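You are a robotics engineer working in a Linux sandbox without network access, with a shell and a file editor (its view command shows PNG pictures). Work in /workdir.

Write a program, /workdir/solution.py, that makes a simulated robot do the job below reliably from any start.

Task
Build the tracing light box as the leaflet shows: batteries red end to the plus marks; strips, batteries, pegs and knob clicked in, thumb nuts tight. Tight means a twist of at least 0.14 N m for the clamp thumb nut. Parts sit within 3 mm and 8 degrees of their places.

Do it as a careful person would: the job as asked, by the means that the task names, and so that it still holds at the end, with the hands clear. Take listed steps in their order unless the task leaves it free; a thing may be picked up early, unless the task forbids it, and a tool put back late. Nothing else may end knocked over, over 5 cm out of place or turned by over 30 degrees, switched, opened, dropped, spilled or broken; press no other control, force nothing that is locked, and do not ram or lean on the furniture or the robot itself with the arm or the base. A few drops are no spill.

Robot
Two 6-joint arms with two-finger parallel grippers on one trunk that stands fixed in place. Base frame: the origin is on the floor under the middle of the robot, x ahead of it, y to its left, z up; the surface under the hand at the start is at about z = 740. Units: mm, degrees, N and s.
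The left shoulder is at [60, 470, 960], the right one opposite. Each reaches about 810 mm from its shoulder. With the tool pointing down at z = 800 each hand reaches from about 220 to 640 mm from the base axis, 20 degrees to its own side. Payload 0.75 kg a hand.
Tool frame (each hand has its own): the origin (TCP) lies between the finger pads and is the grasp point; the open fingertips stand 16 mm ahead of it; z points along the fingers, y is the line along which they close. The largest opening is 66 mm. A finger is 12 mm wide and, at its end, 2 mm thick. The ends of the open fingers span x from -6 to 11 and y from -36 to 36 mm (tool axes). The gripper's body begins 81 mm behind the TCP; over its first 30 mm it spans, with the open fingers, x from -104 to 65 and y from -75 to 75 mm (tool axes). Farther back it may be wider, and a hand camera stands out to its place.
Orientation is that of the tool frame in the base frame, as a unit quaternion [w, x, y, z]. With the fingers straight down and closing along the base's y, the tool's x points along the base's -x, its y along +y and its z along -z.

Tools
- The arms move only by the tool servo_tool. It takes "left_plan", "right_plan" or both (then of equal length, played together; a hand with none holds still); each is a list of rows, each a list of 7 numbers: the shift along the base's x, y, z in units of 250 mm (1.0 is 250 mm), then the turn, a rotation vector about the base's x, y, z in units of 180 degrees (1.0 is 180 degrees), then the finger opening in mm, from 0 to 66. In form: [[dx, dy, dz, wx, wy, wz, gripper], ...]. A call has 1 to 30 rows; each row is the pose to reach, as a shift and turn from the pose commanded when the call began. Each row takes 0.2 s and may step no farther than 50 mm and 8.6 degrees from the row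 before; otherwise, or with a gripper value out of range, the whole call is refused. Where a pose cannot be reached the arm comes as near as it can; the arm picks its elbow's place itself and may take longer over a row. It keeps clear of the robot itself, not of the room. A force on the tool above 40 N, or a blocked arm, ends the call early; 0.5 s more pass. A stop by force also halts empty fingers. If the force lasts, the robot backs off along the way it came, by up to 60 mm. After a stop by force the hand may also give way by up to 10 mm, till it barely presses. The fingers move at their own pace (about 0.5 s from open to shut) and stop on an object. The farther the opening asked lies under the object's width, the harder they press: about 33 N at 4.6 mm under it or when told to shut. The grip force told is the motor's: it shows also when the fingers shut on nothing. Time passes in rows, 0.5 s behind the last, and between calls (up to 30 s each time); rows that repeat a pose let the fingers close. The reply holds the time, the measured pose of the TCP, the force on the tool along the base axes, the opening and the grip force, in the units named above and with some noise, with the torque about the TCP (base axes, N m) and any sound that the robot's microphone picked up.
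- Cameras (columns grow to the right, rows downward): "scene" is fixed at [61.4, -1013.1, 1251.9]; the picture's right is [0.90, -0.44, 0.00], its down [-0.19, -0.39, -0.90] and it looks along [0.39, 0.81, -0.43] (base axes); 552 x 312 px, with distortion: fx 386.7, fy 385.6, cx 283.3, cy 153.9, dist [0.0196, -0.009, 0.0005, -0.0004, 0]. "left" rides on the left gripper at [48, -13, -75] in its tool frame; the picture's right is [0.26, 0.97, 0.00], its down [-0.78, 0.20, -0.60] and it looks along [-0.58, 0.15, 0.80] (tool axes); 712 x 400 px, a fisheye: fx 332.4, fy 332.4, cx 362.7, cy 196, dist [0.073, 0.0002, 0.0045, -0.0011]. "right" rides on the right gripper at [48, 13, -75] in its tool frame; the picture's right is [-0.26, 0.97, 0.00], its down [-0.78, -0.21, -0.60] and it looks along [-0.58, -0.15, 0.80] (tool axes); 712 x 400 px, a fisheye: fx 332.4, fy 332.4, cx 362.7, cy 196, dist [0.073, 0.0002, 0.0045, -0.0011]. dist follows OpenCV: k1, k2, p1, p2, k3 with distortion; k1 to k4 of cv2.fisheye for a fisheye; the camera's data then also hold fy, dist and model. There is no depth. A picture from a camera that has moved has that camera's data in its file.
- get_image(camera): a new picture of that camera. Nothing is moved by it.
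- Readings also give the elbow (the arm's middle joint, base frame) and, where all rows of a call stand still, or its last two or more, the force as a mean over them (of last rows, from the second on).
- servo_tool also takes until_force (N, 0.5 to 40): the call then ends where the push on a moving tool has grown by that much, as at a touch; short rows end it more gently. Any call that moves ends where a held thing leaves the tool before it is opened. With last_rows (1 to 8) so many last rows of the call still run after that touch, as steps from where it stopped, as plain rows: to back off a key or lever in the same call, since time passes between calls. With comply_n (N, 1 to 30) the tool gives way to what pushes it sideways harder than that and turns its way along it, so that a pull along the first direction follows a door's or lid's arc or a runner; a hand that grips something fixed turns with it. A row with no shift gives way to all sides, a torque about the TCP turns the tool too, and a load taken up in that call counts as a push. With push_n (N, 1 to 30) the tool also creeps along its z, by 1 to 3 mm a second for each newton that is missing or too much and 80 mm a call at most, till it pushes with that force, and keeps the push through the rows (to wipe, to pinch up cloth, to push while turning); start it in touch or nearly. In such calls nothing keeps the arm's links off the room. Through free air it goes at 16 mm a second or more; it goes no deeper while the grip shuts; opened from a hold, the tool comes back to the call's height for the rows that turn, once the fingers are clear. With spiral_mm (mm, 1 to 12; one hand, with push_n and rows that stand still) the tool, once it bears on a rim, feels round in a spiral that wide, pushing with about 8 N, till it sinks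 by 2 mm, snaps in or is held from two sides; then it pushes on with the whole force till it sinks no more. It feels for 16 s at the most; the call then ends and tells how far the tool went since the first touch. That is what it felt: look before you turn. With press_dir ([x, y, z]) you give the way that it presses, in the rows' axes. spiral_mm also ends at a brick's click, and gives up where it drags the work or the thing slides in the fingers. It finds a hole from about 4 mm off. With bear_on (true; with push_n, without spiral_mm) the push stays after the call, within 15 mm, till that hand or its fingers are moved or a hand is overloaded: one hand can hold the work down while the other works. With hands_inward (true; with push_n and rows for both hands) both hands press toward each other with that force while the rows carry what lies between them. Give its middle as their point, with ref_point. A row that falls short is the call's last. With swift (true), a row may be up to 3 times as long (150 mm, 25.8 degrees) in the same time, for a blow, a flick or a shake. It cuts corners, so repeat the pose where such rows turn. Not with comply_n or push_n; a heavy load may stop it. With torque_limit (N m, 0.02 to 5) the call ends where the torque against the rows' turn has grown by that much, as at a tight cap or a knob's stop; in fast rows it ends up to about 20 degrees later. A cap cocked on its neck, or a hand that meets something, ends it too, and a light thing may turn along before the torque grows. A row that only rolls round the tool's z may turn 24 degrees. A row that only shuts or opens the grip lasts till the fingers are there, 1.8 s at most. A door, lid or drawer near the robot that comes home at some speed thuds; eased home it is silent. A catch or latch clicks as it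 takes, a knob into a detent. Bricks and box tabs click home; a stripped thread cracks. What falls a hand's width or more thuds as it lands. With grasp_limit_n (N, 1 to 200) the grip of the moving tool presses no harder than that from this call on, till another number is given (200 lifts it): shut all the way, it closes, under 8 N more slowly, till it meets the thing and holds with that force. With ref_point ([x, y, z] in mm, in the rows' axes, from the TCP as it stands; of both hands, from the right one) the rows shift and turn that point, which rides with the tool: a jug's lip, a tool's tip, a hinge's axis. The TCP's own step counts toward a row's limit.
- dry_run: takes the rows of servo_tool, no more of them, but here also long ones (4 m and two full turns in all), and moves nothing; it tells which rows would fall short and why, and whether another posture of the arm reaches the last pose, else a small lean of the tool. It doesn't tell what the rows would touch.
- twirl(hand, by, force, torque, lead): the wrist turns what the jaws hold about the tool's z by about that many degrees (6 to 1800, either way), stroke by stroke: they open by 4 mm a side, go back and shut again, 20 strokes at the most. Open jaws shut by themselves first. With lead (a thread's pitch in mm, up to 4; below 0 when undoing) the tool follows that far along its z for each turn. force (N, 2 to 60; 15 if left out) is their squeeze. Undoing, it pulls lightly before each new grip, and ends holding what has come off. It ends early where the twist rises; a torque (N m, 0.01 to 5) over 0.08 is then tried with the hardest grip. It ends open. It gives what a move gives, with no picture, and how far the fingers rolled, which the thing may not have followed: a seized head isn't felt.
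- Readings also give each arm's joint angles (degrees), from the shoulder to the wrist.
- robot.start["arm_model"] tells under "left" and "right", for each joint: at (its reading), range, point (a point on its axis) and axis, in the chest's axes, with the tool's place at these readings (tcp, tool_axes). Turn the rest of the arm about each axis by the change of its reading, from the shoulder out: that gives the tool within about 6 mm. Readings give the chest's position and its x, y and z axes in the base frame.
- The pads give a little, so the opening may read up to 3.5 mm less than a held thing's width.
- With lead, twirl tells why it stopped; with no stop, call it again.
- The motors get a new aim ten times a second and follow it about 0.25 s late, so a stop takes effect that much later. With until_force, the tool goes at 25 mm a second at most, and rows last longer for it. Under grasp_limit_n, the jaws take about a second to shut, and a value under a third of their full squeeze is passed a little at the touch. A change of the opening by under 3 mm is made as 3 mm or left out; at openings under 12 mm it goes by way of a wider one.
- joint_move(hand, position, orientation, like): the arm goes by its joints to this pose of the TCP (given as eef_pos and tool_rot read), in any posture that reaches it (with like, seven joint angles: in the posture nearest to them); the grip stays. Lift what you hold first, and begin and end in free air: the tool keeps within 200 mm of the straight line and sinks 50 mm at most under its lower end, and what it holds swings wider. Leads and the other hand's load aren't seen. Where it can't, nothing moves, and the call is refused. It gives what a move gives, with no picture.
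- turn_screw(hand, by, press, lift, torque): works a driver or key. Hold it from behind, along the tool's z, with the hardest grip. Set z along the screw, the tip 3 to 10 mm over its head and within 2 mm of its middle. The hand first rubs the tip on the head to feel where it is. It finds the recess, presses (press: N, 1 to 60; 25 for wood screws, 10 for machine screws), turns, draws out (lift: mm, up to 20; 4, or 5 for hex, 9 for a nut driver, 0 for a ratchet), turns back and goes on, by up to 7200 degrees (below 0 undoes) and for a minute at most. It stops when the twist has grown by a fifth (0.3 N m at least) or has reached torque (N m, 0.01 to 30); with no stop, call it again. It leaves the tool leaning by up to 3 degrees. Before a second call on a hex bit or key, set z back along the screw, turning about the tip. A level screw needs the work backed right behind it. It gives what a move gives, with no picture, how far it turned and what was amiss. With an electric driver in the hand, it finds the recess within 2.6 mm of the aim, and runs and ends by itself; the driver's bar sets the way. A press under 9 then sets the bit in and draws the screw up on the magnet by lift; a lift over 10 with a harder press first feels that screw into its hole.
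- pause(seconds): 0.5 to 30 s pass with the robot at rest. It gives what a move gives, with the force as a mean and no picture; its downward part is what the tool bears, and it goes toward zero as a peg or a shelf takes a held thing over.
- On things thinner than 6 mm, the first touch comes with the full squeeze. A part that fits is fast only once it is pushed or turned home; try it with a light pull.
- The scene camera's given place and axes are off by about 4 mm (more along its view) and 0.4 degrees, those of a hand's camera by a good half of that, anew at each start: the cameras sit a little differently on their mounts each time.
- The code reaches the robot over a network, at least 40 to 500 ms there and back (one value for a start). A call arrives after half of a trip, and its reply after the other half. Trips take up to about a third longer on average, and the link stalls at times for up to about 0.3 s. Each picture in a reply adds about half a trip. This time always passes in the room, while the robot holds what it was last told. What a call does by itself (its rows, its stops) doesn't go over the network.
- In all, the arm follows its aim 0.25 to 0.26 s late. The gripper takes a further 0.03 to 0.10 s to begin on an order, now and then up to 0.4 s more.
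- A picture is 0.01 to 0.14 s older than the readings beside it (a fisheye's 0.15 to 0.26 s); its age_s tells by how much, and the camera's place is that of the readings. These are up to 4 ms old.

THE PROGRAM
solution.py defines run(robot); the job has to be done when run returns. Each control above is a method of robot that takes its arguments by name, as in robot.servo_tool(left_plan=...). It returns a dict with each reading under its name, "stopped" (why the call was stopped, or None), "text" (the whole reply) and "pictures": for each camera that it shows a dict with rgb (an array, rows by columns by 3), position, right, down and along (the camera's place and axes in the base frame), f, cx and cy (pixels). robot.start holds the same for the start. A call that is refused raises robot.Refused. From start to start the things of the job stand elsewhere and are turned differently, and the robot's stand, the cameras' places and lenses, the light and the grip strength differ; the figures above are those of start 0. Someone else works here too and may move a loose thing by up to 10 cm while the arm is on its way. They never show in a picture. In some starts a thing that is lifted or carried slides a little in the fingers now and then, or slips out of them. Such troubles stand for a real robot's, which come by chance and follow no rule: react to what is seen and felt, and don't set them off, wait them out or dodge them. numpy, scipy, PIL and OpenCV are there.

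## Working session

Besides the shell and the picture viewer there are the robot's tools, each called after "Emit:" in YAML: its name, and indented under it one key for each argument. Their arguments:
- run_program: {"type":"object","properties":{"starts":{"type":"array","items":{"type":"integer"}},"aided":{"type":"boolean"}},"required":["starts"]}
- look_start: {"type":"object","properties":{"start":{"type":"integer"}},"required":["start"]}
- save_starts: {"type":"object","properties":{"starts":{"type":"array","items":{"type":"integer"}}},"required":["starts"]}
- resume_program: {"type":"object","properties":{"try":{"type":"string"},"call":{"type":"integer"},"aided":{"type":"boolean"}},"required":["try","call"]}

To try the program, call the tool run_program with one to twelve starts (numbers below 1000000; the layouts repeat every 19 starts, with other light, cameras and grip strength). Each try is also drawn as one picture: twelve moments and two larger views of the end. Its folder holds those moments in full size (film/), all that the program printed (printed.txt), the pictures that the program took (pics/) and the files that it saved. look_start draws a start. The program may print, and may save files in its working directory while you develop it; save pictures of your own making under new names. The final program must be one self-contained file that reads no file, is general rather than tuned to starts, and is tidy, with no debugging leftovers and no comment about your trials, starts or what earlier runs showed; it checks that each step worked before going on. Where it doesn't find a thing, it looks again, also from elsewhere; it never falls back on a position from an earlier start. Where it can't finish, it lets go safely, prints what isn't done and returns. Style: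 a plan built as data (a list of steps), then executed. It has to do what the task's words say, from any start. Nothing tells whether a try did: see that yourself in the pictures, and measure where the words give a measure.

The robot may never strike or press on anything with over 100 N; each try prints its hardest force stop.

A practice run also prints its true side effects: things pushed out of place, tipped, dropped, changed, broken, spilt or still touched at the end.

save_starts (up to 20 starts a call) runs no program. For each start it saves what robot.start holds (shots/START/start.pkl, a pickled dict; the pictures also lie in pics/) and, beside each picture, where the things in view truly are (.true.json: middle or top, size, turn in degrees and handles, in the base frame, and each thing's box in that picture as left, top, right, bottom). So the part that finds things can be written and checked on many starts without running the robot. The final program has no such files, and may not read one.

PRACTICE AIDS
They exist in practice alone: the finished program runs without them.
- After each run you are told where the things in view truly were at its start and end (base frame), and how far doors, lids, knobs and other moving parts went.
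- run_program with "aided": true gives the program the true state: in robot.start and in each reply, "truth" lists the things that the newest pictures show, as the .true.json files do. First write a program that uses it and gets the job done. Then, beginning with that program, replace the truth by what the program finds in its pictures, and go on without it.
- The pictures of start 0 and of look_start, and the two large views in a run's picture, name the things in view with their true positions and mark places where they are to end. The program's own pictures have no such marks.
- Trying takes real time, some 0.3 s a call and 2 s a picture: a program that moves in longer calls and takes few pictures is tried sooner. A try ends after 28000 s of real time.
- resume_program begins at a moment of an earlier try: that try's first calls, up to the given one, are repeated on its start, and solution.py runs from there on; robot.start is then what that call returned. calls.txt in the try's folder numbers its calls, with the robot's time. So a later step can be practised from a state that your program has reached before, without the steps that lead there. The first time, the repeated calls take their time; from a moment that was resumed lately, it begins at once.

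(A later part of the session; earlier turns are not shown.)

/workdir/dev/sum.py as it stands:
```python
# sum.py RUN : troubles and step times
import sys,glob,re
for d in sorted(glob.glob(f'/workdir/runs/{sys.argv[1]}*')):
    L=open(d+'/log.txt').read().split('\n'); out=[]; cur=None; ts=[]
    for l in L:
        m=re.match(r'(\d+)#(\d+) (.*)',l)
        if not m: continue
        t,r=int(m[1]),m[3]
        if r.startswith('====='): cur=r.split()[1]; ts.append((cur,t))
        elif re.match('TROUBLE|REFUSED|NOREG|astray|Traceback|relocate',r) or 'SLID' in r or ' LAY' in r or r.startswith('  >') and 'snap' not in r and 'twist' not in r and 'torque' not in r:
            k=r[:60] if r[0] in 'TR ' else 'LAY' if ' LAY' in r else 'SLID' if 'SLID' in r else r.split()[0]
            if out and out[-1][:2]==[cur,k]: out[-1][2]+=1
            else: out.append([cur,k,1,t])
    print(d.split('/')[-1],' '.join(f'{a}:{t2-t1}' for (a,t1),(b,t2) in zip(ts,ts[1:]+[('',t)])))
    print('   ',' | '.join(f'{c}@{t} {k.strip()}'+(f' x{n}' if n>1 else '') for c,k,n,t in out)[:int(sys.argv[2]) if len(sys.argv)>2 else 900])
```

Emit:
run_program:
  starts: [74,79,82,84,85,87,88,89,90]

```text
start 74: the program ran to its end; ended at 1585 s after 569 calls; force stops 0; side effects: lbox lamp on the floor; picture: runs/034_start74/film.png
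truly, at the start (base frame, mm): diffuser panel middle [518.0, 366.0, 765.0], turned -9.0 degrees; peg bar middle [385.0, 315.0, 761.0], turned -90.0 degrees; scale bar middle [325.0, 315.0, 761.0], turned -90.0 degrees; battery middle [456.0, -371.0, 747.0], turned 7.0 degrees; battery middle [404.0, -380.0, 747.0], turned -172.0 degrees; battery middle [563.0, -207.0, 756.0], turned 91.0 degrees; battery middle [380.0, -260.0, 756.0], turned -72.0 degrees; led strip middle [536.0, -380.0, 746.0], turned -162.0 degrees; led strip middle [435.0, -140.0, 755.0], turned 32.0 degrees; led strip middle [302.0, -56.0, 755.0], turned 17.0 degrees; led strip middle [550.0, -120.0, 755.0], turned 98.0 degrees; led strip middle [530.0, -295.0, 755.0], turned -90.0 degrees; clamp thumb nut middle [377.0, 170.0, 755.0], turned -90.0 degrees; clamp thumb nut middle [590.0, 222.0, 755.0], turned 122.0 degrees; clamp thumb nut middle [624.0, 83.0, 750.0], turned -99.0 degrees; clamp thumb nut middle [377.0, 5.0, 755.0], turned -90.0 degrees
truly, at the end (base frame, mm): diffuser panel middle [505.0, 439.0, 765.0], turned -9.0 degrees; peg bar middle [372.0, 387.0, 761.0], turned -90.0 degrees; scale bar middle [312.0, 387.0, 761.0], turned -89.0 degrees; battery middle [469.0, 28.0, 770.0], turned -90.0 degrees; battery middle [529.0, 29.0, 770.0], turned -89.0 degrees; battery middle [499.0, 28.0, 770.0], turned -89.0 degrees; battery middle [559.0, 29.0, 770.0], turned -89.0 degrees; led strip middle [536.0, -380.0, 746.0], turned -162.0 degrees; led strip middle [151.0, -52.0, 52.0], turned -14.0 degrees; led strip middle [186.0, -102.0, 52.0], turned -4.0 degrees; led strip middle [542.0, -46.0, 755.0], turned 99.0 degrees; clamp thumb nut middle [365.0, 242.0, 755.0],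 turned -89.0 degrees; clamp thumb nut middle [578.0, 296.0, 755.0], turned 122.0 degrees; clamp thumb nut middle [624.0, 83.0, 750.0], turned -99.0 degrees; clamp thumb nut middle [367.0, 77.0, 755.0], turned -89.0 degrees; flat peg middle [473.0, 322.0, 753.0], turned -59.0 degrees
FAILED 6 click in LED strip 1 the strip cannot be taken

start 79: the program ran to its end; ended at 2051 s after 887 calls; force stops 0; side effects: none; picture: runs/034_start79/film.png
truly, at the start (base frame, mm): diffuser panel middle [541.0, 341.0, 765.0], turned -179.0 degrees; peg bar middle [385.0, 315.0, 761.0], turned -90.0 degrees; scale bar middle [325.0, 315.0, 761.0], turned -90.0 degrees; battery middle [518.0, -275.0, 756.0], turned -108.0 degrees; battery middle [401.0, -115.0, 756.0], turned -166.0 degrees; battery middle [370.0, -164.0, 756.0], turned 38.0 degrees; battery middle [326.0, -23.0, 756.0], turned -37.0 degrees; led strip middle [456.0, -292.0, 755.0], turned -27.0 degrees; led strip middle [498.0, -383.0, 746.0], turned -105.0 degrees; led strip middle [530.0, -170.0, 755.0], turned -111.0 degrees; led strip middle [361.0, -325.0, 754.0], turned 110.0 degrees; led strip middle [578.0, -294.0, 755.0], turned 22.0 degrees; clamp thumb nut middle [291.0, 188.0, 755.0], turned 153.0 degrees; clamp thumb nut middle [379.0, 152.0, 755.0], turned 22.0 degrees; clamp thumb nut middle [623.0, 146.0, 750.0], turned -81.0 degrees; clamp thumb nut middle [377.0, 5.0, 755.0], turned -90.0 degrees
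truly, at the end (base frame, mm): diffuser panel middle [501.0, 89.0, 787.0], turned -90.0 degrees; peg bar middle [571.0, 90.0, 786.0], turned -90.0 degrees; scale bar middle [432.0, 89.0, 786.0], turned -90.0 degrees; battery middle [536.0, -45.0, 770.0], turned -89.0 degrees; battery middle [566.0, -45.0, 770.0], turned -90.0 degrees; battery middle [476.0, -45.0, 770.0], turned -90.0 degrees; battery middle [506.0, -45.0, 770.0], turned -90.0 degrees; clamp thumb nut middle [433.0, 12.0, 796.0], turned -124.0 degrees; clamp thumb nut middle [570.0, 168.0, 796.0], turned 133.0 degrees; clamp thumb nut middle [432.0, 168.0, 796.0], turned -150.0 degrees; clamp thumb nut middle [571.0, 12.0, 796.0], turned 62.0 degrees; flat peg middle [571.0, 130.0, 792.0], turned -90.0 degrees; round peg middle [571.0, 90.0, 793.0], turned -144.0 degrees; flat peg middle [571.0, 50.0, 792.0], turned 90.0 degrees; dimmer knob middle [443.0, -45.0, 773.0], turned 55.0 degrees
done

start 82: the program ran to its end; ended at 2315 s after 920 calls; force stops 0; side effects: none; picture: runs/034_start82/film.png
truly, at the start (base frame, mm): diffuser panel middle [535.0, 393.0, 762.0], turned -20.0 degrees; peg bar middle [385.0, 315.0, 761.0], turned -90.0 degrees; scale bar middle [325.0, 315.0, 761.0], turned -90.0 degrees; battery middle [560.0, -343.0, 751.0], turned 102.0 degrees; battery middle [348.0, -49.0, 756.0], turned -110.0 degrees; battery middle [483.0, -196.0, 756.0], turned 110.0 degrees; battery middle [423.0, -383.0, 747.0], turned 146.0 degrees; led strip middle [555.0, -147.0, 755.0], turned -157.0 degrees; led strip middle [341.0, -332.0, 753.0], turned -130.0 degrees; led strip middle [447.0, -334.0, 746.0], turned 96.0 degrees; led strip middle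 [530.0, -255.0, 755.0], turned -90.0 degrees; led strip middle [439.0, -168.0, 755.0], turned 174.0 degrees; clamp thumb nut middle [595.0, 225.0, 755.0], turned -122.0 degrees; clamp thumb nut middle [294.0, 196.0, 755.0], turned 148.0 degrees; clamp thumb nut middle [535.0, 225.0, 755.0], turned -150.0 degrees; clamp thumb nut middle [384.0, 50.0, 755.0], turned 82.0 degrees
truly, at the end (base frame, mm): diffuser panel middle [512.0, 87.0, 787.0], turned -91.0 degrees; peg bar middle [581.0, 86.0, 786.0], turned -91.0 degrees; scale bar middle [443.0, 90.0, 786.0], turned -92.0 degrees; battery middle [513.0, -48.0, 770.0], turned -92.0 degrees; battery middle [573.0, -49.0, 770.0], turned -91.0 degrees; battery middle [483.0, -47.0, 770.0], turned -91.0 degrees; battery middle [543.0, -49.0, 770.0], turned -91.0 degrees; clamp thumb nut middle [579.0, 8.0, 796.0], turned -25.0 degrees; clamp thumb nut middle [445.0, 167.0, 796.0], turned -108.0 degrees; clamp thumb nut middle [583.0, 164.0, 796.0], turned -55.0 degrees; clamp thumb nut middle [441.0, 11.0, 796.0], turned 162.0 degrees; flat peg middle [581.0, 126.0, 793.0], turned 89.0 degrees; round peg middle [581.0, 86.0, 793.0], turned 37.0 degrees; flat peg middle [579.0, 46.0, 793.0], turned 89.0 degrees; dimmer knob middle [450.0, -46.0, 773.0], turned 13.0 degrees; yellow t-shirt middle [719.0, -483.0, 774.0], its own corners (two of the hem, then the upper outer ends) [[788.0, -483.0, 742.0], [731.0, -483.0, 741.0], [690.0, -389.0, 741.0], [778.0, -565.0, 745.0]], the middle of its top edge [628.0, -478.0, 741.0], 21% lying open
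done

start 84: the program ran to its end; ended at 2376 s after 964 calls; force stops 0; side effects: none; picture: runs/034_start84/film.png
truly, at the start (base frame, mm): diffuser panel middle [565.0, 265.0, 765.0], turned -90.0 degrees; peg bar middle [435.0, 265.0, 761.0], turned -90.0 degrees; scale bar middle [375.0, 265.0, 761.0], turned -90.0 degrees; battery middle [411.0, -227.0, 756.0], turned -91.0 degrees; battery middle [364.0, -332.0, 756.0], turned 151.0 degrees; battery middle [377.0, -96.0, 756.0], turned 79.0 degrees; battery middle [642.0, -421.0, 747.0], turned -125.0 degrees; led strip middle [679.0, -219.0, 746.0], turned 5.0 degrees; led strip middle [583.0, -270.0, 755.0], turned 11.0 degrees; led strip middle [506.0, -316.0, 755.0], turned -12.0 degrees; led strip middle [573.0, -440.0, 746.0], turned -21.0 degrees; led strip middle [650.0, -327.0, 755.0], turned 34.0 degrees; clamp thumb nut middle [447.0, 113.0, 755.0], turned 147.0 degrees; clamp thumb nut middle [397.0, 101.0, 755.0], turned 136.0 degrees; clamp thumb nut middle [404.0, 32.0, 755.0], turned -95.0 degrees; clamp thumb nut middle [340.0, -15.0, 755.0], turned 107.0 degrees
truly, at the end (base frame, mm): diffuser panel middle [570.0, 50.0, 787.0], turned -91.0 degrees; peg bar middle [638.0, 50.0, 786.0], turned -91.0 degrees; scale bar middle [500.0, 52.0, 786.0], turned -91.0 degrees; battery middle [601.0, -85.0, 770.0], turned -91.0 degrees; battery middle [541.0, -84.0, 771.0], turned -91.0 degrees; battery middle [631.0, -86.0, 770.0], turned -92.0 degrees; battery middle [571.0, -85.0, 770.0], turned -91.0 degrees; clamp thumb nut middle [641.0, 127.0, 796.0], turned -107.0 degrees; clamp thumb nut middle [499.0, -26.0, 796.0], turned -171.0 degrees; clamp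 thumb nut middle [637.0, -29.0, 796.0], turned -4.0 degrees; clamp thumb nut middle [503.0, 130.0, 796.0], turned 162.0 degrees; flat peg middle [639.0, 90.0, 793.0], turned 88.0 degrees; round peg middle [638.0, 49.0, 793.0], turned 146.0 degrees; flat peg middle [637.0, 10.0, 793.0], turned 89.0 degrees; dimmer knob middle [508.0, -83.0, 773.0], turned 127.0 degrees
done

start 85: the program ran to its end; ended at 1999 s after 838 calls; force stops 0; side effects: none; picture: runs/034_start85/film.png
truly, at the start (base frame, mm): diffuser panel middle [527.0, 386.0, 765.0], turned -93.0 degrees; peg bar middle [385.0, 365.0, 761.0], turned -90.0 degrees; scale bar middle [325.0, 365.0, 761.0], turned -90.0 degrees; battery middle [401.0, -336.0, 747.0], turned -71.0 degrees; battery middle [377.0, -88.0, 756.0], turned 45.0 degrees; battery middle [386.0, -235.0, 756.0], turned -172.0 degrees; battery middle [448.0, -331.0, 747.0], turned -115.0 degrees; led strip middle [530.0, -85.0, 755.0], turned -90.0 degrees; led strip middle [530.0, -125.0, 755.0], turned -90.0 degrees; led strip middle [530.0, -165.0, 755.0], turned -90.0 degrees; led strip middle [629.0, -228.0, 746.0], turned -100.0 degrees; led strip middle [551.0, -287.0, 753.0], turned 20.0 degrees; clamp thumb nut middle [378.0, 229.0, 755.0], turned -130.0 degrees; clamp thumb nut middle [359.0, 176.0, 755.0], turned -67.0 degrees; clamp thumb nut middle [358.0, 111.0, 755.0], turned -172.0 degrees; clamp thumb nut middle [291.0, -83.0, 755.0], turned 72.0 degrees
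truly, at the end (base frame, mm): diffuser panel middle [505.0, 142.0, 787.0], turned -90.0 degrees; peg bar middle [574.0, 142.0, 786.0], turned -90.0 degrees; scale bar middle [437.0, 142.0, 786.0], turned 90.0 degrees; battery middle [570.0, 6.0, 770.0], turned -90.0 degrees; battery middle [480.0, 7.0, 770.0], turned -90.0 degrees; battery middle [510.0, 7.0, 770.0], turned -90.0 degrees; battery middle [540.0, 7.0, 770.0], turned -90.0 degrees; clamp thumb nut middle [575.0, 219.0, 796.0], turned -58.0 degrees; clamp thumb nut middle [437.0, 64.0, 796.0], turned 21.0 degrees; clamp thumb nut middle [575.0, 63.0, 796.0], turned -20.0 degrees; clamp thumb nut middle [437.0, 220.0, 796.0], turned -106.0 degrees; flat peg middle [575.0, 182.0, 793.0], turned 90.0 degrees; round peg middle [574.0, 142.0, 793.0], turned 28.0 degrees; flat peg middle [574.0, 102.0, 793.0], turned 90.0 degrees; dimmer knob middle [447.0, 7.0, 773.0], turned 33.0 degrees; light box project board middle [446.0, 102.0, 749.0], turned -90.0 degrees
done

start 87: the program ran to its end; ended at 2062 s after 852 calls; force stops 0; side effects: none; picture: runs/034_start87/film.png
truly, at the start (base frame, mm): diffuser panel middle [586.0, 401.0, 762.0], turned 49.0 degrees; peg bar middle [435.0, 315.0, 761.0], turned -90.0 degrees; scale bar middle [375.0, 315.0, 761.0], turned -90.0 degrees; battery middle [382.0, -49.0, 756.0], turned -145.0 degrees; battery middle [383.0, -366.0, 747.0], turned -58.0 degrees; battery middle [600.0, -106.0, 756.0], turned -5.0 degrees; battery middle [484.0, -361.0, 747.0], turned -1.0 degrees; led strip middle [580.0, -135.0, 755.0], turned -90.0 degrees; led strip middle [580.0, -175.0, 755.0], turned -90.0 degrees; led strip middle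 [433.0, -57.0, 755.0], turned -170.0 degrees; led strip middle [580.0, -255.0, 755.0], turned -90.0 degrees; led strip middle [430.0, -180.0, 755.0], turned 176.0 degrees; clamp thumb nut middle [410.0, 182.0, 755.0], turned 91.0 degrees; clamp thumb nut middle [427.0, 115.0, 755.0], turned -90.0 degrees; clamp thumb nut middle [339.0, 78.0, 755.0], turned 120.0 degrees; clamp thumb nut middle [385.0, 3.0, 755.0], turned -180.0 degrees
truly, at the end (base frame, mm): diffuser panel middle [559.0, 92.0, 787.0], turned 91.0 degrees; peg bar middle [627.0, 93.0, 786.0], turned -89.0 degrees; scale bar middle [490.0, 91.0, 786.0], turned -89.0 degrees; battery middle [625.0, -42.0, 770.0], turned -89.0 degrees; battery middle [565.0, -43.0, 770.0], turned -89.0 degrees; battery middle [535.0, -44.0, 770.0], turned -89.0 degrees; battery middle [595.0, -43.0, 770.0], turned -89.0 degrees; clamp thumb nut middle [488.0, 169.0, 796.0], turned -177.0 degrees; clamp thumb nut middle [626.0, 171.0, 796.0], turned 23.0 degrees; clamp thumb nut middle [491.0, 13.0, 796.0], turned -170.0 degrees; clamp thumb nut middle [629.0, 15.0, 796.0], turned -120.0 degrees; flat peg middle [627.0, 133.0, 793.0], turned 91.0 degrees; round peg middle [627.0, 93.0, 793.0], turned -48.0 degrees; flat peg middle [627.0, 53.0, 793.0], turned 91.0 degrees; dimmer knob middle [502.0, -44.0, 773.0], turned 154.0 degrees
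done

start 88: the program ran to its end; ended at 2208 s after 907 calls; force stops 0; side effects: none; picture: runs/034_start88/film.png
truly, at the start (base frame, mm): diffuser panel middle [540.0, 388.0, 762.0], turned 174.0 degrees; peg bar middle [385.0, 315.0, 761.0], turned -90.0 degrees; scale bar middle [325.0, 315.0, 761.0], turned -90.0 degrees; battery middle [319.0, -355.0, 747.0], turned -144.0 degrees; battery middle [385.0, -89.0, 756.0], turned 78.0 degrees; battery middle [382.0, -237.0, 756.0], turned -92.0 degrees; battery middle [451.0, -285.0, 756.0], turned 94.0 degrees; led strip middle [564.0, -136.0, 755.0], turned -96.0 degrees; led strip middle [415.0, -355.0, 752.0], turned -2.0 degrees; led strip middle [486.0, -341.0, 753.0], turned -9.0 degrees; led strip middle [304.0, -216.0, 755.0], turned 173.0 degrees; led strip middle [570.0, -331.0, 754.0], turned 10.0 degrees; clamp thumb nut middle [568.0, 250.0, 755.0], turned -145.0 degrees; clamp thumb nut middle [386.0, 161.0, 755.0], turned 8.0 degrees; clamp thumb nut middle [377.0, 60.0, 755.0], turned -90.0 degrees; clamp thumb nut middle [377.0, 5.0, 755.0], turned -90.0 degrees
truly, at the end (base frame, mm): diffuser panel middle [454.0, 102.0, 787.0], turned 91.0 degrees; peg bar middle [524.0, 103.0, 786.0], turned -89.0 degrees; scale bar middle [386.0, 100.0, 786.0], turned -89.0 degrees; battery middle [460.0, -34.0, 770.0], turned -89.0 degrees; battery middle [490.0, -34.0, 770.0], turned -89.0 degrees; battery middle [430.0, -34.0, 770.0], turned -89.0 degrees; battery middle [520.0, -33.0, 770.0], turned -89.0 degrees; clamp thumb nut middle [384.0, 178.0, 796.0], turned -76.0 degrees; clamp thumb nut middle [522.0, 180.0, 796.0], turned 110.0 degrees; clamp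 thumb nut middle [386.0, 22.0, 796.0], turned 30.0 degrees; clamp thumb nut middle [524.0, 24.0, 796.0], turned -13.0 degrees; flat peg middle [575.0, 172.0, 744.0], turned -3.0 degrees; round peg middle [524.0, 103.0, 792.0], turned 171.0 degrees; flat peg middle [523.0, 143.0, 793.0], turned 91.0 degrees; dimmer knob middle [256.0, -59.0, 757.0], turned -64.0 degrees; light box case middle [455.0, 58.0, 773.0], turned -89.0 degrees
FAILED 20 click in flat peg 2 the flat peg cannot be taken

start 89: the program ran to its end; ended at 1985 s after 808 calls; force stops 0; side effects: none; picture: runs/034_start89/film.png
truly, at the start (base frame, mm): diffuser panel middle [536.0, 259.0, 765.0], turned 86.0 degrees; peg bar middle [385.0, 265.0, 761.0], turned -90.0 degrees; scale bar middle [325.0, 265.0, 761.0], turned -90.0 degrees; battery middle [391.0, -424.0, 747.0], turned -94.0 degrees; battery middle [384.0, -253.0, 756.0], turned -1.0 degrees; battery middle [339.0, -427.0, 747.0], turned -115.0 degrees; battery middle [498.0, -433.0, 747.0], turned 153.0 degrees; led strip middle [514.0, -249.0, 755.0], turned 177.0 degrees; led strip middle [333.0, -133.0, 755.0], turned -86.0 degrees; led strip middle [509.0, -323.0, 755.0], turned -85.0 degrees; led strip middle [438.0, -206.0, 755.0], turned 174.0 degrees; led strip middle [678.0, -404.0, 746.0], turned -81.0 degrees; clamp thumb nut middle [399.0, 54.0, 755.0], turned 98.0 degrees; clamp thumb nut middle [297.0, 138.0, 755.0], turned -155.0 degrees; clamp thumb nut middle [377.0, 10.0, 755.0], turned -90.0 degrees; clamp thumb nut middle [299.0, -9.0, 755.0], turned -8.0 degrees
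truly, at the end (base frame, mm): diffuser panel middle [502.0, 49.0, 787.0], turned 89.0 degrees; peg bar middle [570.0, 48.0, 786.0], turned -91.0 degrees; scale bar middle [433.0, 50.0, 786.0], turned -91.0 degrees; battery middle [534.0, -87.0, 770.0], turned -91.0 degrees; battery middle [504.0, -87.0, 770.0], turned -91.0 degrees; battery middle [474.0, -86.0, 770.0], turned -91.0 degrees; battery middle [564.0, -87.0, 770.0], turned -91.0 degrees; clamp thumb nut middle [570.0, -31.0, 796.0], turned -166.0 degrees; clamp thumb nut middle [434.0, 127.0, 796.0], turned -61.0 degrees; clamp thumb nut middle [572.0, 125.0, 796.0], turned 34.0 degrees; clamp thumb nut middle [432.0, -29.0, 796.0], turned 107.0 degrees; flat peg middle [570.0, 8.0, 793.0], turned 90.0 degrees; round peg middle [570.0, 48.0, 793.0], turned -168.0 degrees; flat peg middle [571.0, 88.0, 793.0], turned 88.0 degrees; dimmer knob middle [441.0, -86.0, 773.0], turned -158.0 degrees
done

start 90: the program ran to its end; ended at 1479 s after 620 calls; force stops 0; side effects: lbox nut is still touched; picture: runs/034_start90/film.png
truly, at the start (base frame, mm): diffuser panel middle [565.0, 265.0, 765.0], turned -90.0 degrees; peg bar middle [435.0, 265.0, 761.0], turned -90.0 degrees; scale bar middle [375.0, 265.0, 761.0], turned -90.0 degrees; battery middle [497.0, -465.0, 747.0], turned -124.0 degrees; battery middle [420.0, -292.0, 756.0], turned 180.0 degrees; battery middle [355.0, -141.0, 756.0], turned -166.0 degrees; battery middle [707.0, -388.0, 747.0], turned -95.0 degrees; led strip middle [739.0, -244.0, 746.0], turned 7.0 degrees; led strip middle [552.0, -185.0, 755.0], turned 134.0 degrees; led strip middle [591.0, -424.0, 746.0], turned 108.0 degrees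; led strip middle [597.0, -262.0, 755.0], turned -107.0 degrees; led strip middle [430.0, -211.0, 755.0], turned 158.0 degrees; clamp thumb nut middle [451.0, 148.0, 755.0], turned -93.0 degrees; clamp thumb nut middle [446.0, 52.0, 755.0], turned -173.0 degrees; clamp thumb nut middle [437.0, 12.0, 755.0], turned -116.0 degrees; clamp thumb nut middle [427.0, -45.0, 755.0], turned -90.0 degrees
truly, at the end (base frame, mm): diffuser panel middle [478.0, 18.0, 787.0], turned -95.0 degrees; peg bar middle [547.0, 12.0, 786.0], turned -95.0 degrees; scale bar middle [410.0, 25.0, 786.0], turned -95.0 degrees; battery middle [530.0, -123.0, 770.0], turned -96.0 degrees; battery middle [470.0, -117.0, 770.0], turned -95.0 degrees; battery middle [500.0, -120.0, 770.0], turned -96.0 degrees; battery middle [440.0, -114.0, 770.0], turned -96.0 degrees; clamp thumb nut middle [386.0, 135.0, 755.0], turned -99.0 degrees; clamp thumb nut middle [540.0, -66.0, 796.0], turned -77.0 degrees; clamp thumb nut middle [555.0, 89.0, 796.0], turned -14.0 degrees; clamp thumb nut middle [343.0, -55.0, 755.0], turned -95.0 degrees; round peg middle [252.0, -247.0, 755.0], turned -11.0 degrees; dimmer knob middle [393.0, -199.0, 757.0], turned -17.0 degrees; light box case middle [475.0, -25.0, 773.0], turned -95.0 degrees; light box project board middle [415.0, -17.0, 749.0], turned -95.0 degrees; light box leaflet middle [811.0, 88.0, 873.0], turned -98.0 degrees
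FAILED 15 screw on thumb nut 2 the nut's thread has caught
```

```bash
cd /workdir && python dev/sum.py 034 1000
```

```text
034_start74 0:45 1:55 2:52 3:48 4:57 5:42 6:1286
    2@110 relocate | 4@210 relocate | 6@322 > stopped in row 16 (left hand): the arm was blocked; the | 6@326 NOREG | 6@353 > stopped in row 10 (left hand): the arm was blocked; the | 6@354 NOREG | 6@354 astray | 6@356 NOREG x2 | 6@382 astray | 6@384 NOREG x2 | 6@410 astray | 6@413 NOREG x2 | 6@439 astray | 6@441 NOREG x2 | 6@466 astray | 6@469 TROUBLE the strip does not go into its place | 6@472 NOREG x4 | 6@521 SLID | 6@563 NOREG | 6@563 astray | 6@565 NOREG x2 | 6@587 astray | 6@589 NOREG x2 | 6@612 astray | 6@615 NOREG x2 | 6@636 astray | 6@638 NOREG x2 | 6@662 SLID | 6@662 astray | 6@664 TROUBLE the strip does not go into its place | 6@668 NOREG | 6@686 > heard: thud, thud | 6@691 NOREG | 6@691 relocate | 6@701 NOREG | 6@701 relocate | 6@701 LAY | 6@715 NOREG | 6@715 LAY | 6@718 NOREG x2 | 6@732 SLID | 6@742 NOREG x4 | 6@792 SLID | 6@792 astray | 6@794 NOREG x2 | 6@817 SLID | 6@817 astray | 6@819 NOREG x2 | 6@842 astray | 6@845 NOREG x2 | 6@866 astray | 6@869 NOREG | 6@869 SLID | 6@89
034_start79 0:42 1:92 2:40 3:45 4:39 5:52 6:74 7:76 8:91 9:78 10:73 11:36 12:32 13:51 14:196 15:176 16:176 17:213 18:130 19:103 20:113 21:79 22:39 23:0
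    3@178 relocate | 5@262 relocate | 6@310 LAY | 7@384 LAY | 8@460 LAY x2 | 9@551 LAY | 10@629 LAY | 17@1369 LAY | 18@1582 LAY | 18@1590 relocate | 18@1612 LAY | 19@1712 LAY | 19@1801 SLID | 20@1815 LAY x2 | 21@1928 LAY
034_start82 0:48 1:98 2:51 3:58 4:58 5:65 6:82 7:88 8:104 9:237 10:96 11:41 12:35 13:35 14:210 15:181 16:189 17:184 18:109 19:148 20:97 21:51 22:45 23:0
    2@153 relocate | 4@264 NOREG | 5@322 relocate | 6@378 LAY | 7@460 LAY | 8@548 LAY | 9@652 LAY | 9@690 SLID | 9@725 LAY | 9@763 SLID | 9@786 LAY | 10@889 LAY | 14@1284 > stopped in row 4 (left hand): the held thing left the to | 18@1860 LAY x2 | 19@1969 LAY x2 | 20@2117 LAY | 21@2225 NOREG
034_start84 0:46 1:148 2:57 3:66 4:40 5:47 6:79 7:82 8:87 9:84 10:298 11:36 12:37 13:32 14:234 15:211 16:181 17:197 18:117 19:105 20:87 21:42 22:58 23:0
    1@129 TROUBLE the board has not slid far enough | 2@200 relocate | 3@261 relocate | 6@404 LAY | 7@483 LAY | 8@565 LAY | 9@652 LAY | 10@736 LAY | 10@765 NOREG x2 | 10@814 LAY | 10@831 NOREG | 10@836 LAY | 10@853 NOREG | 10@853 relocate | 10@859 LAY | 10@890 NOREG | 10@895 LAY | 10@912 NOREG | 10@917 LAY | 10@933 NOREG | 10@938 LAY | 10@990 relocate | 11@1043 NOREG | 15@1411 astray | 19@2079 LAY | 20@2184 LAY
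034_start85 0:43 1:88 2:44 3:44 4:47 5:47 6:73 7:78 8:78 9:193 10:80 11:34 12:41 13:30 14:188 15:172 16:175 17:184 18:95 19:60 20:108 21:54 22:39 23:0
    6@313 LAY | 7@386 LAY | 8@464 LAY | 8@522 SLID | 9@542 LAY | 9@575 NOREG | 9@584 TROUBLE a place is out of reach | 9@610 NOREG | 9@618 LAY | 9@640 NOREG | 10@735 LAY | 10@797 SLID | 11@819 NOREG | 18@1639 LAY x2 | 18@1662 SLID | 20@1794 LAY
034_start87 0:42 1:68 2:53 3:44 4:52 5:55 6:50 7:80 8:89 9:79 10:120 11:40 12:34 13:30 14:303 15:176 16:182 17:178 18:41 19:158 20:88 21:44 22:52 23:0
    2@119 relocate | 7@364 LAY | 8@444 LAY | 9@533 LAY | 10@612 LAY | 10@677 SLID | 10@677 astray x2 | 11@738 NOREG | 11@738 relocate | 14@876 SLID | 14@876 astray | 14@1060 > stopped in row 4 (left hand): the held thing left the to | 19@1760 SLID | 19@1760 astray x2 | 19@1819 SLID | 19@1819 astray | 20@1874 LAY | 21@1972 NOREG x2
034_start88 0:46 1:95 2:56 3:43 4:55 5:59 6:89 7:74 8:81 9:75 10:79 11:35 12:35 13:32 14:202 15:170 16:175 17:182 18:103 19:354 20:168
    2@153 relocate | 5@299 relocate | 6@354 LAY | 7@443 LAY | 8@517 LAY | 9@598 LAY | 10@673 LAY | 14@1036 > stopped in row 4 (left hand): the held thing left the to | 18@1596 relocate | 18@1642 SLID | 19@1686 LAY | 19@1712 relocate | 19@1738 NOREG | 19@1738 relocate | 19@1745 NOREG x4 | 19@1769 LAY | 19@1779 NOREG x10 | 19@1849 LAY | 19@1859 NOREG x5 | 19@1906 TROUBLE the fingers missed the flat peg | 19@1916 NOREG x4 | 19@1946 LAY | 20@2040 TROUBLE the flat peg cannot be taken | 20@2061 relocate | 20@2061 TROUBLE the flat peg cannot be taken | 20@2075 NOREG x2 | 20@2119 TROUBLE the flat peg cannot be taken x3 | 20@2144 NOREG x2 | 20@2187 LAY | 20@2201 TROUBLE the flat peg cannot be taken x2
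034_start89 0:42 1:144 2:51 3:45 4:54 5:60 6:74 7:80 8:43 9:80 10:55 11:40 12:36 13:31 14:272 15:183 16:184 17:187 18:67 19:90 20:83 21:45 22:33 23:0
    1@144 NOREG x2 | 5@342 relocate | 6@396 LAY | 7@470 LAY | 8@560 NOREG | 9@593 LAY | 11@738 NOREG | 19@1728 LAY | 20@1818 LAY
034_start90 0:47 1:70 2:51 3:43 4:61 5:49 6:83 7:83 8:54 9:105 10:163 11:39 12:34 13:61 14:192 15:344
    5@278 NOREG | 6@321 LAY | 7@404 LAY | 8@496 NOREG | 9@541 LAY | 10@658 NOREG x2 | 10@678 LAY | 10@682 NOREG | 10@702 LAY | 11@819 NOREG | 12@866 SLID | 15@1171 astray | 15@1175 TROUBLE the nut's thread has caught | 15@1315 > stopped in row 7 (left hand): the held thing left the to | 15@1329 TROUBLE the nut has come off its stud | 15@1342 NOREG x2 | 15@1357 TROUBLE the nut's thread has caught | 15@1367 NOREG x2 | 15@1381 TROUBLE the nut's thread has caught | 15@1392 NOREG x2 | 15@1405 TROUBLE the nut's thread has caught | 15@1415 NOREG | 15@1429 TROUBLE the nut's thread has caught | 15@1439 NOREG x2 | 15@1479 TROUBLE the nut's thread has caught
```

```bash
cd /workdir; ./lg 034_74 5 6 | head -50; ./lg 034_90 15 15; ./lg 034_88 19 20
```

```text
257#121 ===== 5 click in battery 4
257#121 move battery [1.2 -464.3 -2.7] t90 w1.27 right c1.8 tilt0/10 w14 j27/27 tip[0. -4. 0.]
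263#123 refit battery [1.6 -464.6 -2.9] t91 w1.32 p29 m0.68
268#126 miss [0.5 -0.6 1. ]
277#130 held 0.52 [0.3 0. -0.8 0. -0.8 -0.2] p30 m0.68 o 12.5
281#132 feel 0 [-0.4 -0.9 10.8] F-0 12.5
283#133 feel 0 [0.2 0.5 6.3] F1 12.5
285#134 feel 0 [0.4 0.3 4.4] F5 12.5
285#135 held 0.52 [0. 0.1 -0.1 -0. -0.8 0.1] p31 m0.66 o 12.5
288#136 push 8 [0. -0.2 2.2] F4 12.5
292#137 > heard: snap
292#137 push 13 [0. -0.1 -0. ] F12 12.5
299#143 inspect [0.5 -0.1 1.1] w1.31 f0.65 p32 m0.69
299#143 ===== 6 click in LED strip 1
299#143 move strip [-202.9 -145.7 7.1] t1 w1.54 left c3.0 tilt6/5 w12 j25/25 tip[0.2 0. -2.5]
311#146 refit strip [-202.4 -145.9 7. ] t4 w1.61 p33 m0.67
316#148 miss [0.5 1.1 0.1]
322#151 > stopped in row 16 (left hand): the arm was blocked; the commanded pose is now the measured one
326#154 NOREG p34 0.10 n1187
326#154 held 0.40 [1.7 0. -0.8 0. 0.5 -0.3] p34 m0.10 o 10.6
339#157 feel 0 [-25.7 -41.1 21.3] F6 11.0
345#158 feel 2 [-26.3 -35. 23.7] F-2 11.0
351#159 feel 2 [-19. -20.7 23.7] F-3 11.0
353#160 > stopped in row 10 (left hand): the arm was blocked; the commanded pose is now the measured one
354#161 feel 2 [-14.2 -20.2 25.5] F-1 11.0
354#162 NOREG p35 0.05 n961
354#162 held 0.44 [0.2 -0.1 -0.1 -0. 0.7 -1.1] p35 m0.05 o 11.0
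354#162 astray [24.4 27.2 4.8]
356#164 NOREG p36 0.06 n982
356#164 held 0.44 [0. -0. -0.1 0.1 0.1 0. ] p36 m0.06 o 11.0
364#167 feel 0 [-10.1 -18.7 20.8] F12 11.0
370#168 feel 2 [-11.8 -18.2 22.1] F-2 11.0
376#169 feel 2 [-12.3 -17.7 24.9] F-3 11.0
382#170 feel 2 [-11.8 -17. 27.3] F-3 11.0
382#171 NOREG p37 0.07 n929
382#171 held 0.46 [0.1 -0. -0.1 -0.3 0.9 -0.6] p37 m0.07 o 11.0
382#171 astray [20.4 28.4 3.1]
384#173 NOREG p38 0.06 n967
384#173 held 0.45 [-0. 0. -0. -0.1 0. 0.6] p38 m0.06 o 11.0
393#176 feel 0 [-9. -18.3 20.8] F11 11.0
399#177 feel 2 [-10.9 -17.8 22.2] F-3 11.0
404#178 feel 2 [-11.5 -17.3 24.6] F-3 11.0
410#179 feel 2 [-11.4 -16.6 28.2] F-1 11.0
410#180 NOREG p39 0.06 n917
410#180 held 0.48 [0. -0. -0.2 -0.5 1.1 -0.3] p39 m0.06 o 11.0
410#180 astray [19.9 29.3 3.2]
413#182 NOREG p40 0.05 n949
413#182 held 0.44 [-0. 0. -0.1 0. 0.1 0.8] p40 m0.05 o 11.0
421#185 feel 0 [-8.4 -17.5 20.8] F12 11.0
427#186 feel 2 [-10.5 -17.1 22.4] F-2 11.0
1135#485 ===== 15 screw on thumb nut 2
1135#485 move nut [-117.8 -28. 5.8] t0 w1.47 left c1.1 tilt15/15 w20.6 j34/34 tip[0. -1. -2.4]
1146#488 refit nut [-117.8 -28. 5.8] t0 w1.53 p94 m0.60
1154#491 miss [-1.8 1.2 -1.1]
1160#495 held 0.55 [0.4 0.1 0.5 0. -1.8 -0. ] p95 m0.52 o 19.4
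1165#497 feel 0 [0.4 -1.1 4.5] F1 18.6
1171#498 feel 3 [-0.4 -0.6 4.6] F2 18.2
1171#499 held 0.53 [1.3 -0.1 -1.3 0.1 3.7 -0.1] p96 m0.52 o 18.2
1171#499 astray [1.6 6.5 4. ]
1173#500 pull 3.899232017995132
1175#501 TROUBLE the nut's thread has caught
1185#508 refit nut [68. 77.6 53.4] t1 w1.43 p97 m0.59
1185#508 strokes left 25 30.0 -96.0
1192#510 nut [69.1 78.4 51.5] w1.52 f0.55 p98 m0.65
1216#515 nut [70.5 77.4 52.3] w1.50 f0.54 p99 m0.65
1236#519 nut [70.5 77.5 51.1] w1.51 f0.56 p100 m0.66
1256#523 nut [70.2 77.6 50.3] w1.51 f0.55 p101 m0.64
1276#527 nut [70.3 77.7 48.8] w1.49 f0.51 p102 m0.64
1283#529 nut [70.3 77.6 48.6] w1.50 f0.53 p103 m0.65
1290#531 nut [70.3 77.6 48.1] w1.49 f0.52 p104 m0.63
1298#533 nut [70.5 77.6 47.8] w1.46 f0.49 p105 m0.66
1302#534 > stopped in row 10 (left hand): the torque grew by the amount asked; the commanded pose is now the measured one
1311#538 nut [70.6 77.5 47.5] w1.49 f0.51 p106 m0.65
1311#538 held back
1315#539 > stopped in row 7 (left hand): the held thing left the tool; the commanded pose is now the measured one
1329#544 nut [70. 77.9 48.1] w-0.45 f0.03 p107 m0.38
1329#544 TROUBLE the nut has come off its stud
1342#551 NOREG p108 0.25 n710
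1342#551 refit nut [88.2 74. 48.7] t2 w1.48 p108 m0.25
1342#551 move nut [88.2 74. 48.7] t2 w1.48 left c1.6 tilt26/25 w20.6 j34/34 tip[0. -1.7 -2.1]
1345#553 NOREG p109 0.13 n359
1345#553 refit nut [88.8 74.1 46.6] t2 w1.57 p109 m0.13
1352#556 miss [0.4 -0.6 0.9]
1355#558 pull 1.2643977609687909
1357#559 TROUBLE the nut's thread has caught
1367#566 NOREG p110 0.27 n602
1367#566 refit nut [88.5 72.8 47.1] t2 w1.53 p110 m0.27
1367#566 move nut [88.5 72.8 47.1] t2 w1.53 left c2.3 tilt26/25 w20.6 j34/34 tip[0. -1.7 -2.1]
1370#568 NOREG p111 0.24 n438
1370#568 refit nut [89.2 73.4 46.4] t3 w1.56 p111 m0.24
1376#570 miss [-1.6 0.2 -0.2]
1379#572 pull 1.8109523392370193
1381#573 TROUBLE the nut's thread has caught
1392#580 NOREG p112 0.28 n608
1392#580 refit nut [87.7 73.4 46.7] t3 w1.55 p112 m0.28
1392#580 move nut [87.7 73.4 46.7] t3 w1.55 left c3.0 tilt18/15 w20.6 j34/34 tip[0. -0.6 -0.9]
1395#582 NOREG p113 0.20 n497
1395#582 refit nut [88.3 73.6 46.9] t2 w1.55 p113 m0.20
1400#584 miss [0.7 -0.2 0.1]
1403#586 pull 1.940395017760693
1405#587 TROUBLE the nut's thread has caught
1415#594 NOREG p114 0.27 n620
1415#594 refit nut [87.8 73.4 46.2] t3 w1.54 p114 m0.27
1415#594 move nut [87.8 73.4 46.2] t3 w1.54 left c3.3 tilt27/25 w20.6 j34/34 tip[0. -1.7 -2.1]
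1419#596 refit nut [89.8 78.5 46.1] t2 w1.54 p115 m0.33
1424#598 miss [-0.7 0.2 0. ]
1427#600 pull 2.348925414957307
1429#601 TROUBLE the nut's thread has caught
1439#608 NOREG p116 0.23 n624
1439#608 refit nut [89.5 76.7 46.1] t4 w1.54 p116 m0.23
1439#608 move nut [89.5 76.7 46.1] t4 w1.54 left c3.6 tilt28/25 w20.6 j34/34 tip[0. 1.7 -2.1]
1447#610 NOREG p117 0.21 n638
1447#610 refit nut [90.7 77.2 46.8] t3 w1.01 AMB p117 m0.21
1458#613 refit nut [88.4 77.4 48. ] t3 w1.49 p118 m0.37
1473#617 miss [-1. 0.2 -0.4]
1477#619 pull 1.948218903074462
1479#620 TROUBLE the nut's thread has caught
1686#698 ===== 19 click in flat peg 1
1686#698 move flat peg [157.6 42.6 -0.1] t90 w1.12 left c23.9 tilt30/56 w7 j29/14 tip[0. 0.9 0.5] LAY[-72. 303.] t90 lean40 on10
1692#700 refit flat peg [158. 43.2 -0.5] t89 w1.33 p146 m0.63
1698#703 drag 0 [0.7 0.7 -0.4] F-1 0.0
1703#704 drag 5 [-4.9 1.9 -10.4] F-6 0.0
1712#710 refit flat peg [115.6 85.6 -0.5] t89 w-0.26 AMB p147 m0.59
1712#710 relocate flat peg [115.9 58.4 -6. ] t91 w-0.26 AMB p147 m0.59 True
1712#710 refit flat peg [115.9 58.4 -6. ] t90 w1.33 p147 m0.59
1712#710 move flat peg [115.9 58.4 -6. ] t90 w1.33 None
1718#712 refit flat peg [116.1 57.5 -5.6] t90 w1.35 p148 m0.60
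1724#715 drag 0 [-1.6 1.2 -1.8] F1 0.0
1729#716 drag 5 [-14. -35.8 0.6] F-6 0.0
1738#722 NOREG p149 0.04 n231
1738#722 refit flat peg [116.1 117.5 -5.6] t90 w-0.19 AMB p149 m0.04
1738#722 relocate flat peg [58.8 13. 49. ] t50 w-0.19 AMB p149 m0.04 True
1738#722 refit flat peg [59.3 11.9 48.5] t48 w0.92 AMB p149 m0.04
1745#724 NOREG p150 0.18 n769
1745#724 refit flat peg [60.2 10.1 43.6] t87 w0.84 AMB p150 m0.18
1754#727 NOREG p151 0.24 n1221
1754#727 refit flat peg [60.4 11.5 43.5] t89 w0.88 AMB p151 m0.24
1760#729 NOREG p152 0.08 n576
1760#729 refit flat peg [61.1 10.4 44.3] t99 w0.93 AMB p152 m0.08
1769#732 NOREG p153 0.23 n1793
1769#732 refit flat peg [61.4 8.8 43.8] t96 w1.08 p153 m0.23
1769#732 move flat peg [61.4 8.8 43.8] t96 w1.08 left c16.5 tilt15/50 w7 j20/14 tip[0. 2. 0.2] LAY[-152. 215.] t90 lean40 on9
1779#735 NOREG p154 0.15 n705
1779#735 refit flat peg [61.2 10.5 40.1] t91 w0.88 AMB p154 m0.15
1785#737 NOREG p155 0.17 n694
1785#737 refit flat peg [62.6 13.3 40.9] t53 w0.92 AMB p155 m0.17
1794#740 NOREG p156 0.22 n1164
1794#740 refit flat peg [59.7 9.2 43.9] t52 w1.00 p156 m0.22
1800#742 NOREG p157 0.07 n585
1800#742 refit flat peg [61.7 9.5 46.7] t48 w0.87 AMB p157 m0.07
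1809#745 NOREG p158 0.24 n1835
1809#745 refit flat peg [61.5 10. 46.4] t55 w1.13 AMB p158 m0.24
1809#745 move flat peg [61.5 10. 46.4] t55 w1.13 AMB left c5.4 tilt24/35 w7 j14/20 tip[0. 0.3 0.4]
1819#748 NOREG p159 0.20 n792
1819#748 refit flat peg [59.5 11.6 44.4] t91 w0.87 AMB p159 m0.20
1825#750 NOREG p160 0.17 n731
1825#750 refit flat peg [61. 11.5 42.3] t92 w0.95 p160 m0.17
1834#753 NOREG p161 0.27 n1151
1834#753 refit flat peg [61.5 11. 42.7] t87 w0.93 AMB p161 m0.27
1840#755 NOREG p162 0.07 n595
1840#755 refit flat peg [62. 9.7 44.6] t93 w0.87 AMB p162 m0.07
1849#758 NOREG p163 0.22 n1813
1849#758 refit flat peg [63.1 8.7 45.3] t47 w1.13 p163 m0.22
1849#758 move flat peg [63.1 8.7 45.3] t47 w1.13 left c17.2 tilt28/53 w7 j14/14 tip[0. -1.9 0.7] LAY[-72. 303.] t90 lean40 on9
1859#761 NOREG p164 0.17 n702
1859#761 refit flat peg [63.2 7.1 40.4] t92 w0.90 p164 m0.17
1865#763 NOREG p165 0.17 n698
1865#763 refit flat peg [59.9 10.2 48.4] t55 w0.88 p165 m0.17
1874#766 NOREG p166 0.21 n1208
1874#766 refit flat peg [59.2 12.2 45.9] t92 w0.85 AMB p166 m0.21
1880#768 NOREG p167 0.06 n590
1880#768 refit flat peg [60.5 10.4 45.6] t100 w0.91 AMB p167 m0.06
1889#771 NOREG p168 0.21 n1769
1889#771 refit flat peg [63.1 7.5 47.2] t49 w1.14 AMB p168 m0.21
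1903#775 miss [0.7 0. -0.1]
1906#777 TROUBLE the fingers missed the flat peg
1916#784 NOREG p169 0.19 n716
1916#784 refit flat peg [61.1 10.6 46.4] t97 w0.96 p169 m0.19
1922#786 NOREG p170 0.21 n719
1922#786 refit flat peg [61.1 9.6 46. ] t95 w0.98 p170 m0.21
1931#789 NOREG p171 0.30 n1131
1931#789 refit flat peg [60.3 11. 47.2] t58 w0.86 AMB p171 m0.30
1937#791 NOREG p172 0.07 n575
1937#791 refit flat peg [64. 8.3 39.6] t86 w0.92 AMB p172 m0.07
1946#794 refit flat peg [66.1 2.1 46. ] t58 w0.96 AMB p173 m0.33
1946#794 move flat peg [-32.6 129.1 3.9] t90 w1.04 left c10.4 tilt0/0 w18 j31/31 tip[1. 0. 0.] LAY[-72. 303.] t90 lean0 on9
1958#797 refit flat peg [-31.7 128.1 3.4] t90 w1.32 p174 m0.64
1963#799 miss [-0.7 0.5 0.4]
1972#803 held 0.55 [0.4 0. 0.7 -0. -1.7 0.2] p175 m0.76 o 16.8
1982#809 refit flat peg [-71.7 303.2 3.4] t90 w1.30 p176 m0.78
1982#809 move flat peg [-71.7 303.2 3.4] t90 w1.30 left c9.8 tilt45/45 w18 j31/31 tip[1.4 0. 1.4]
1987#811 refit flat peg [-72. 302.7 3.4] t89 w1.16 p177 m0.76
1991#813 miss [0.8 -1.2 0.4]
2001#817 held 0.51 [0.4 0.3 0.7 -0.1 -2.4 0.3] p178 m0.55 o 16.7
2005#819 feel 0 [0.5 0.5 5.6] F3 16.7
2007#820 feel 0 [1.1 0.2 4.9] F3 16.7
2013#821 feel 3 [0.3 0.7 4.3] F1 16.7
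2019#822 feel 4 [0.2 1. 4.1] F4 16.7
2025#823 feel 5 [0. 1.1 3.5] F2 16.7
2025#824 held 0.48 [-0.4 0. 0.7 -0. -0.1 0.1] p179 m0.63 o 16.7
2029#825 push 8 [1.6 0.6 3. ] F6 16.7
2032#826 > heard: snap
2032#826 push 13 [1.4 0.7 -0.4] F9 16.7
2040#832 inspect [0.4 0. 1.1] w1.39 f0.75 p180 m0.72
2040#832 ===== 20 click in flat peg 2
2040#832 move flat peg [66.1 2.1 46. ] t58 w0.96 AMB None
2040#832 TROUBLE the flat peg cannot be taken
2045#834 refit flat peg [71.6 0.4 45.8] t49 w0.96 p181 m0.66
2051#836 refit flat peg [69. -0.4 44.5] t91 w0.80 AMB p182 m0.67
2061#839 refit flat peg [69. -0.4 44.5] t91 w0.49 p183 m0.52
2061#839 relocate flat peg [121.7 66. -6.3] t90 w0.49 p183 m0.52 True
2061#839 refit flat peg [121.5 65.8 -5.9] t90 w1.36 p183 m0.52
2061#839 move flat peg [121.5 65.8 -5.9] t90 w1.36 None
2061#839 TROUBLE the flat peg cannot be taken
2070#841 refit flat peg [120.8 65.5 -5.7] t89 w1.37 p184 m0.66
2075#843 NOREG p185 0.00 n0
2114#864 NOREG p195 0.00 n0
2119#868 stock missing [] weak []
2119#868 move flat peg [121. 66.1 -5.3] t90 w0.95 None
2119#868 TROUBLE the flat peg cannot be taken
2132#871 refit flat peg [120.9 65.6 -5.7] t90 w1.35 p198 m0.65
2132#871 move flat peg [120.9 65.6 -5.7] t90 w1.35 None
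2132#871 TROUBLE the flat peg cannot be taken
2135#873 refit flat peg [120.8 65.5 -5.7] t90 w1.36 p199 m0.65
2135#873 move flat peg [120.8 65.5 -5.7] t90 w1.36 None
2135#873 TROUBLE the flat peg cannot be taken
2138#875 refit flat peg [120.7 65.8 -5.7] t89 w1.37 p200 m0.64
2144#877 NOREG p201 0.00 n0
2147#879 NOREG p202 0.72 n41
2187#902 stock missing [] weak []
2187#902 move flat peg [121.7 66.2 -5. ] t90 w1.02 left c16.0 tilt25/25 w18 j25/31 tip[1.8 0. 0.8] LAY[-72. 303.] t90 lean0 on9
2201#905 refit flat peg [121. 66.3 -5.4] t90 w1.34 p214 m0.57
2201#905 move flat peg [121. 66.3 -5.4] t90 w1.34 None
2201#905 TROUBLE the flat peg cannot be taken
2208#907 refit flat peg [120.9 65.5 -5.6] t90 w1.37 p215 m0.64
2208#907 move flat peg [120.9 65.5 -5.6] t90 w1.37 None
2208#907 TROUBLE the flat peg cannot be taken
```

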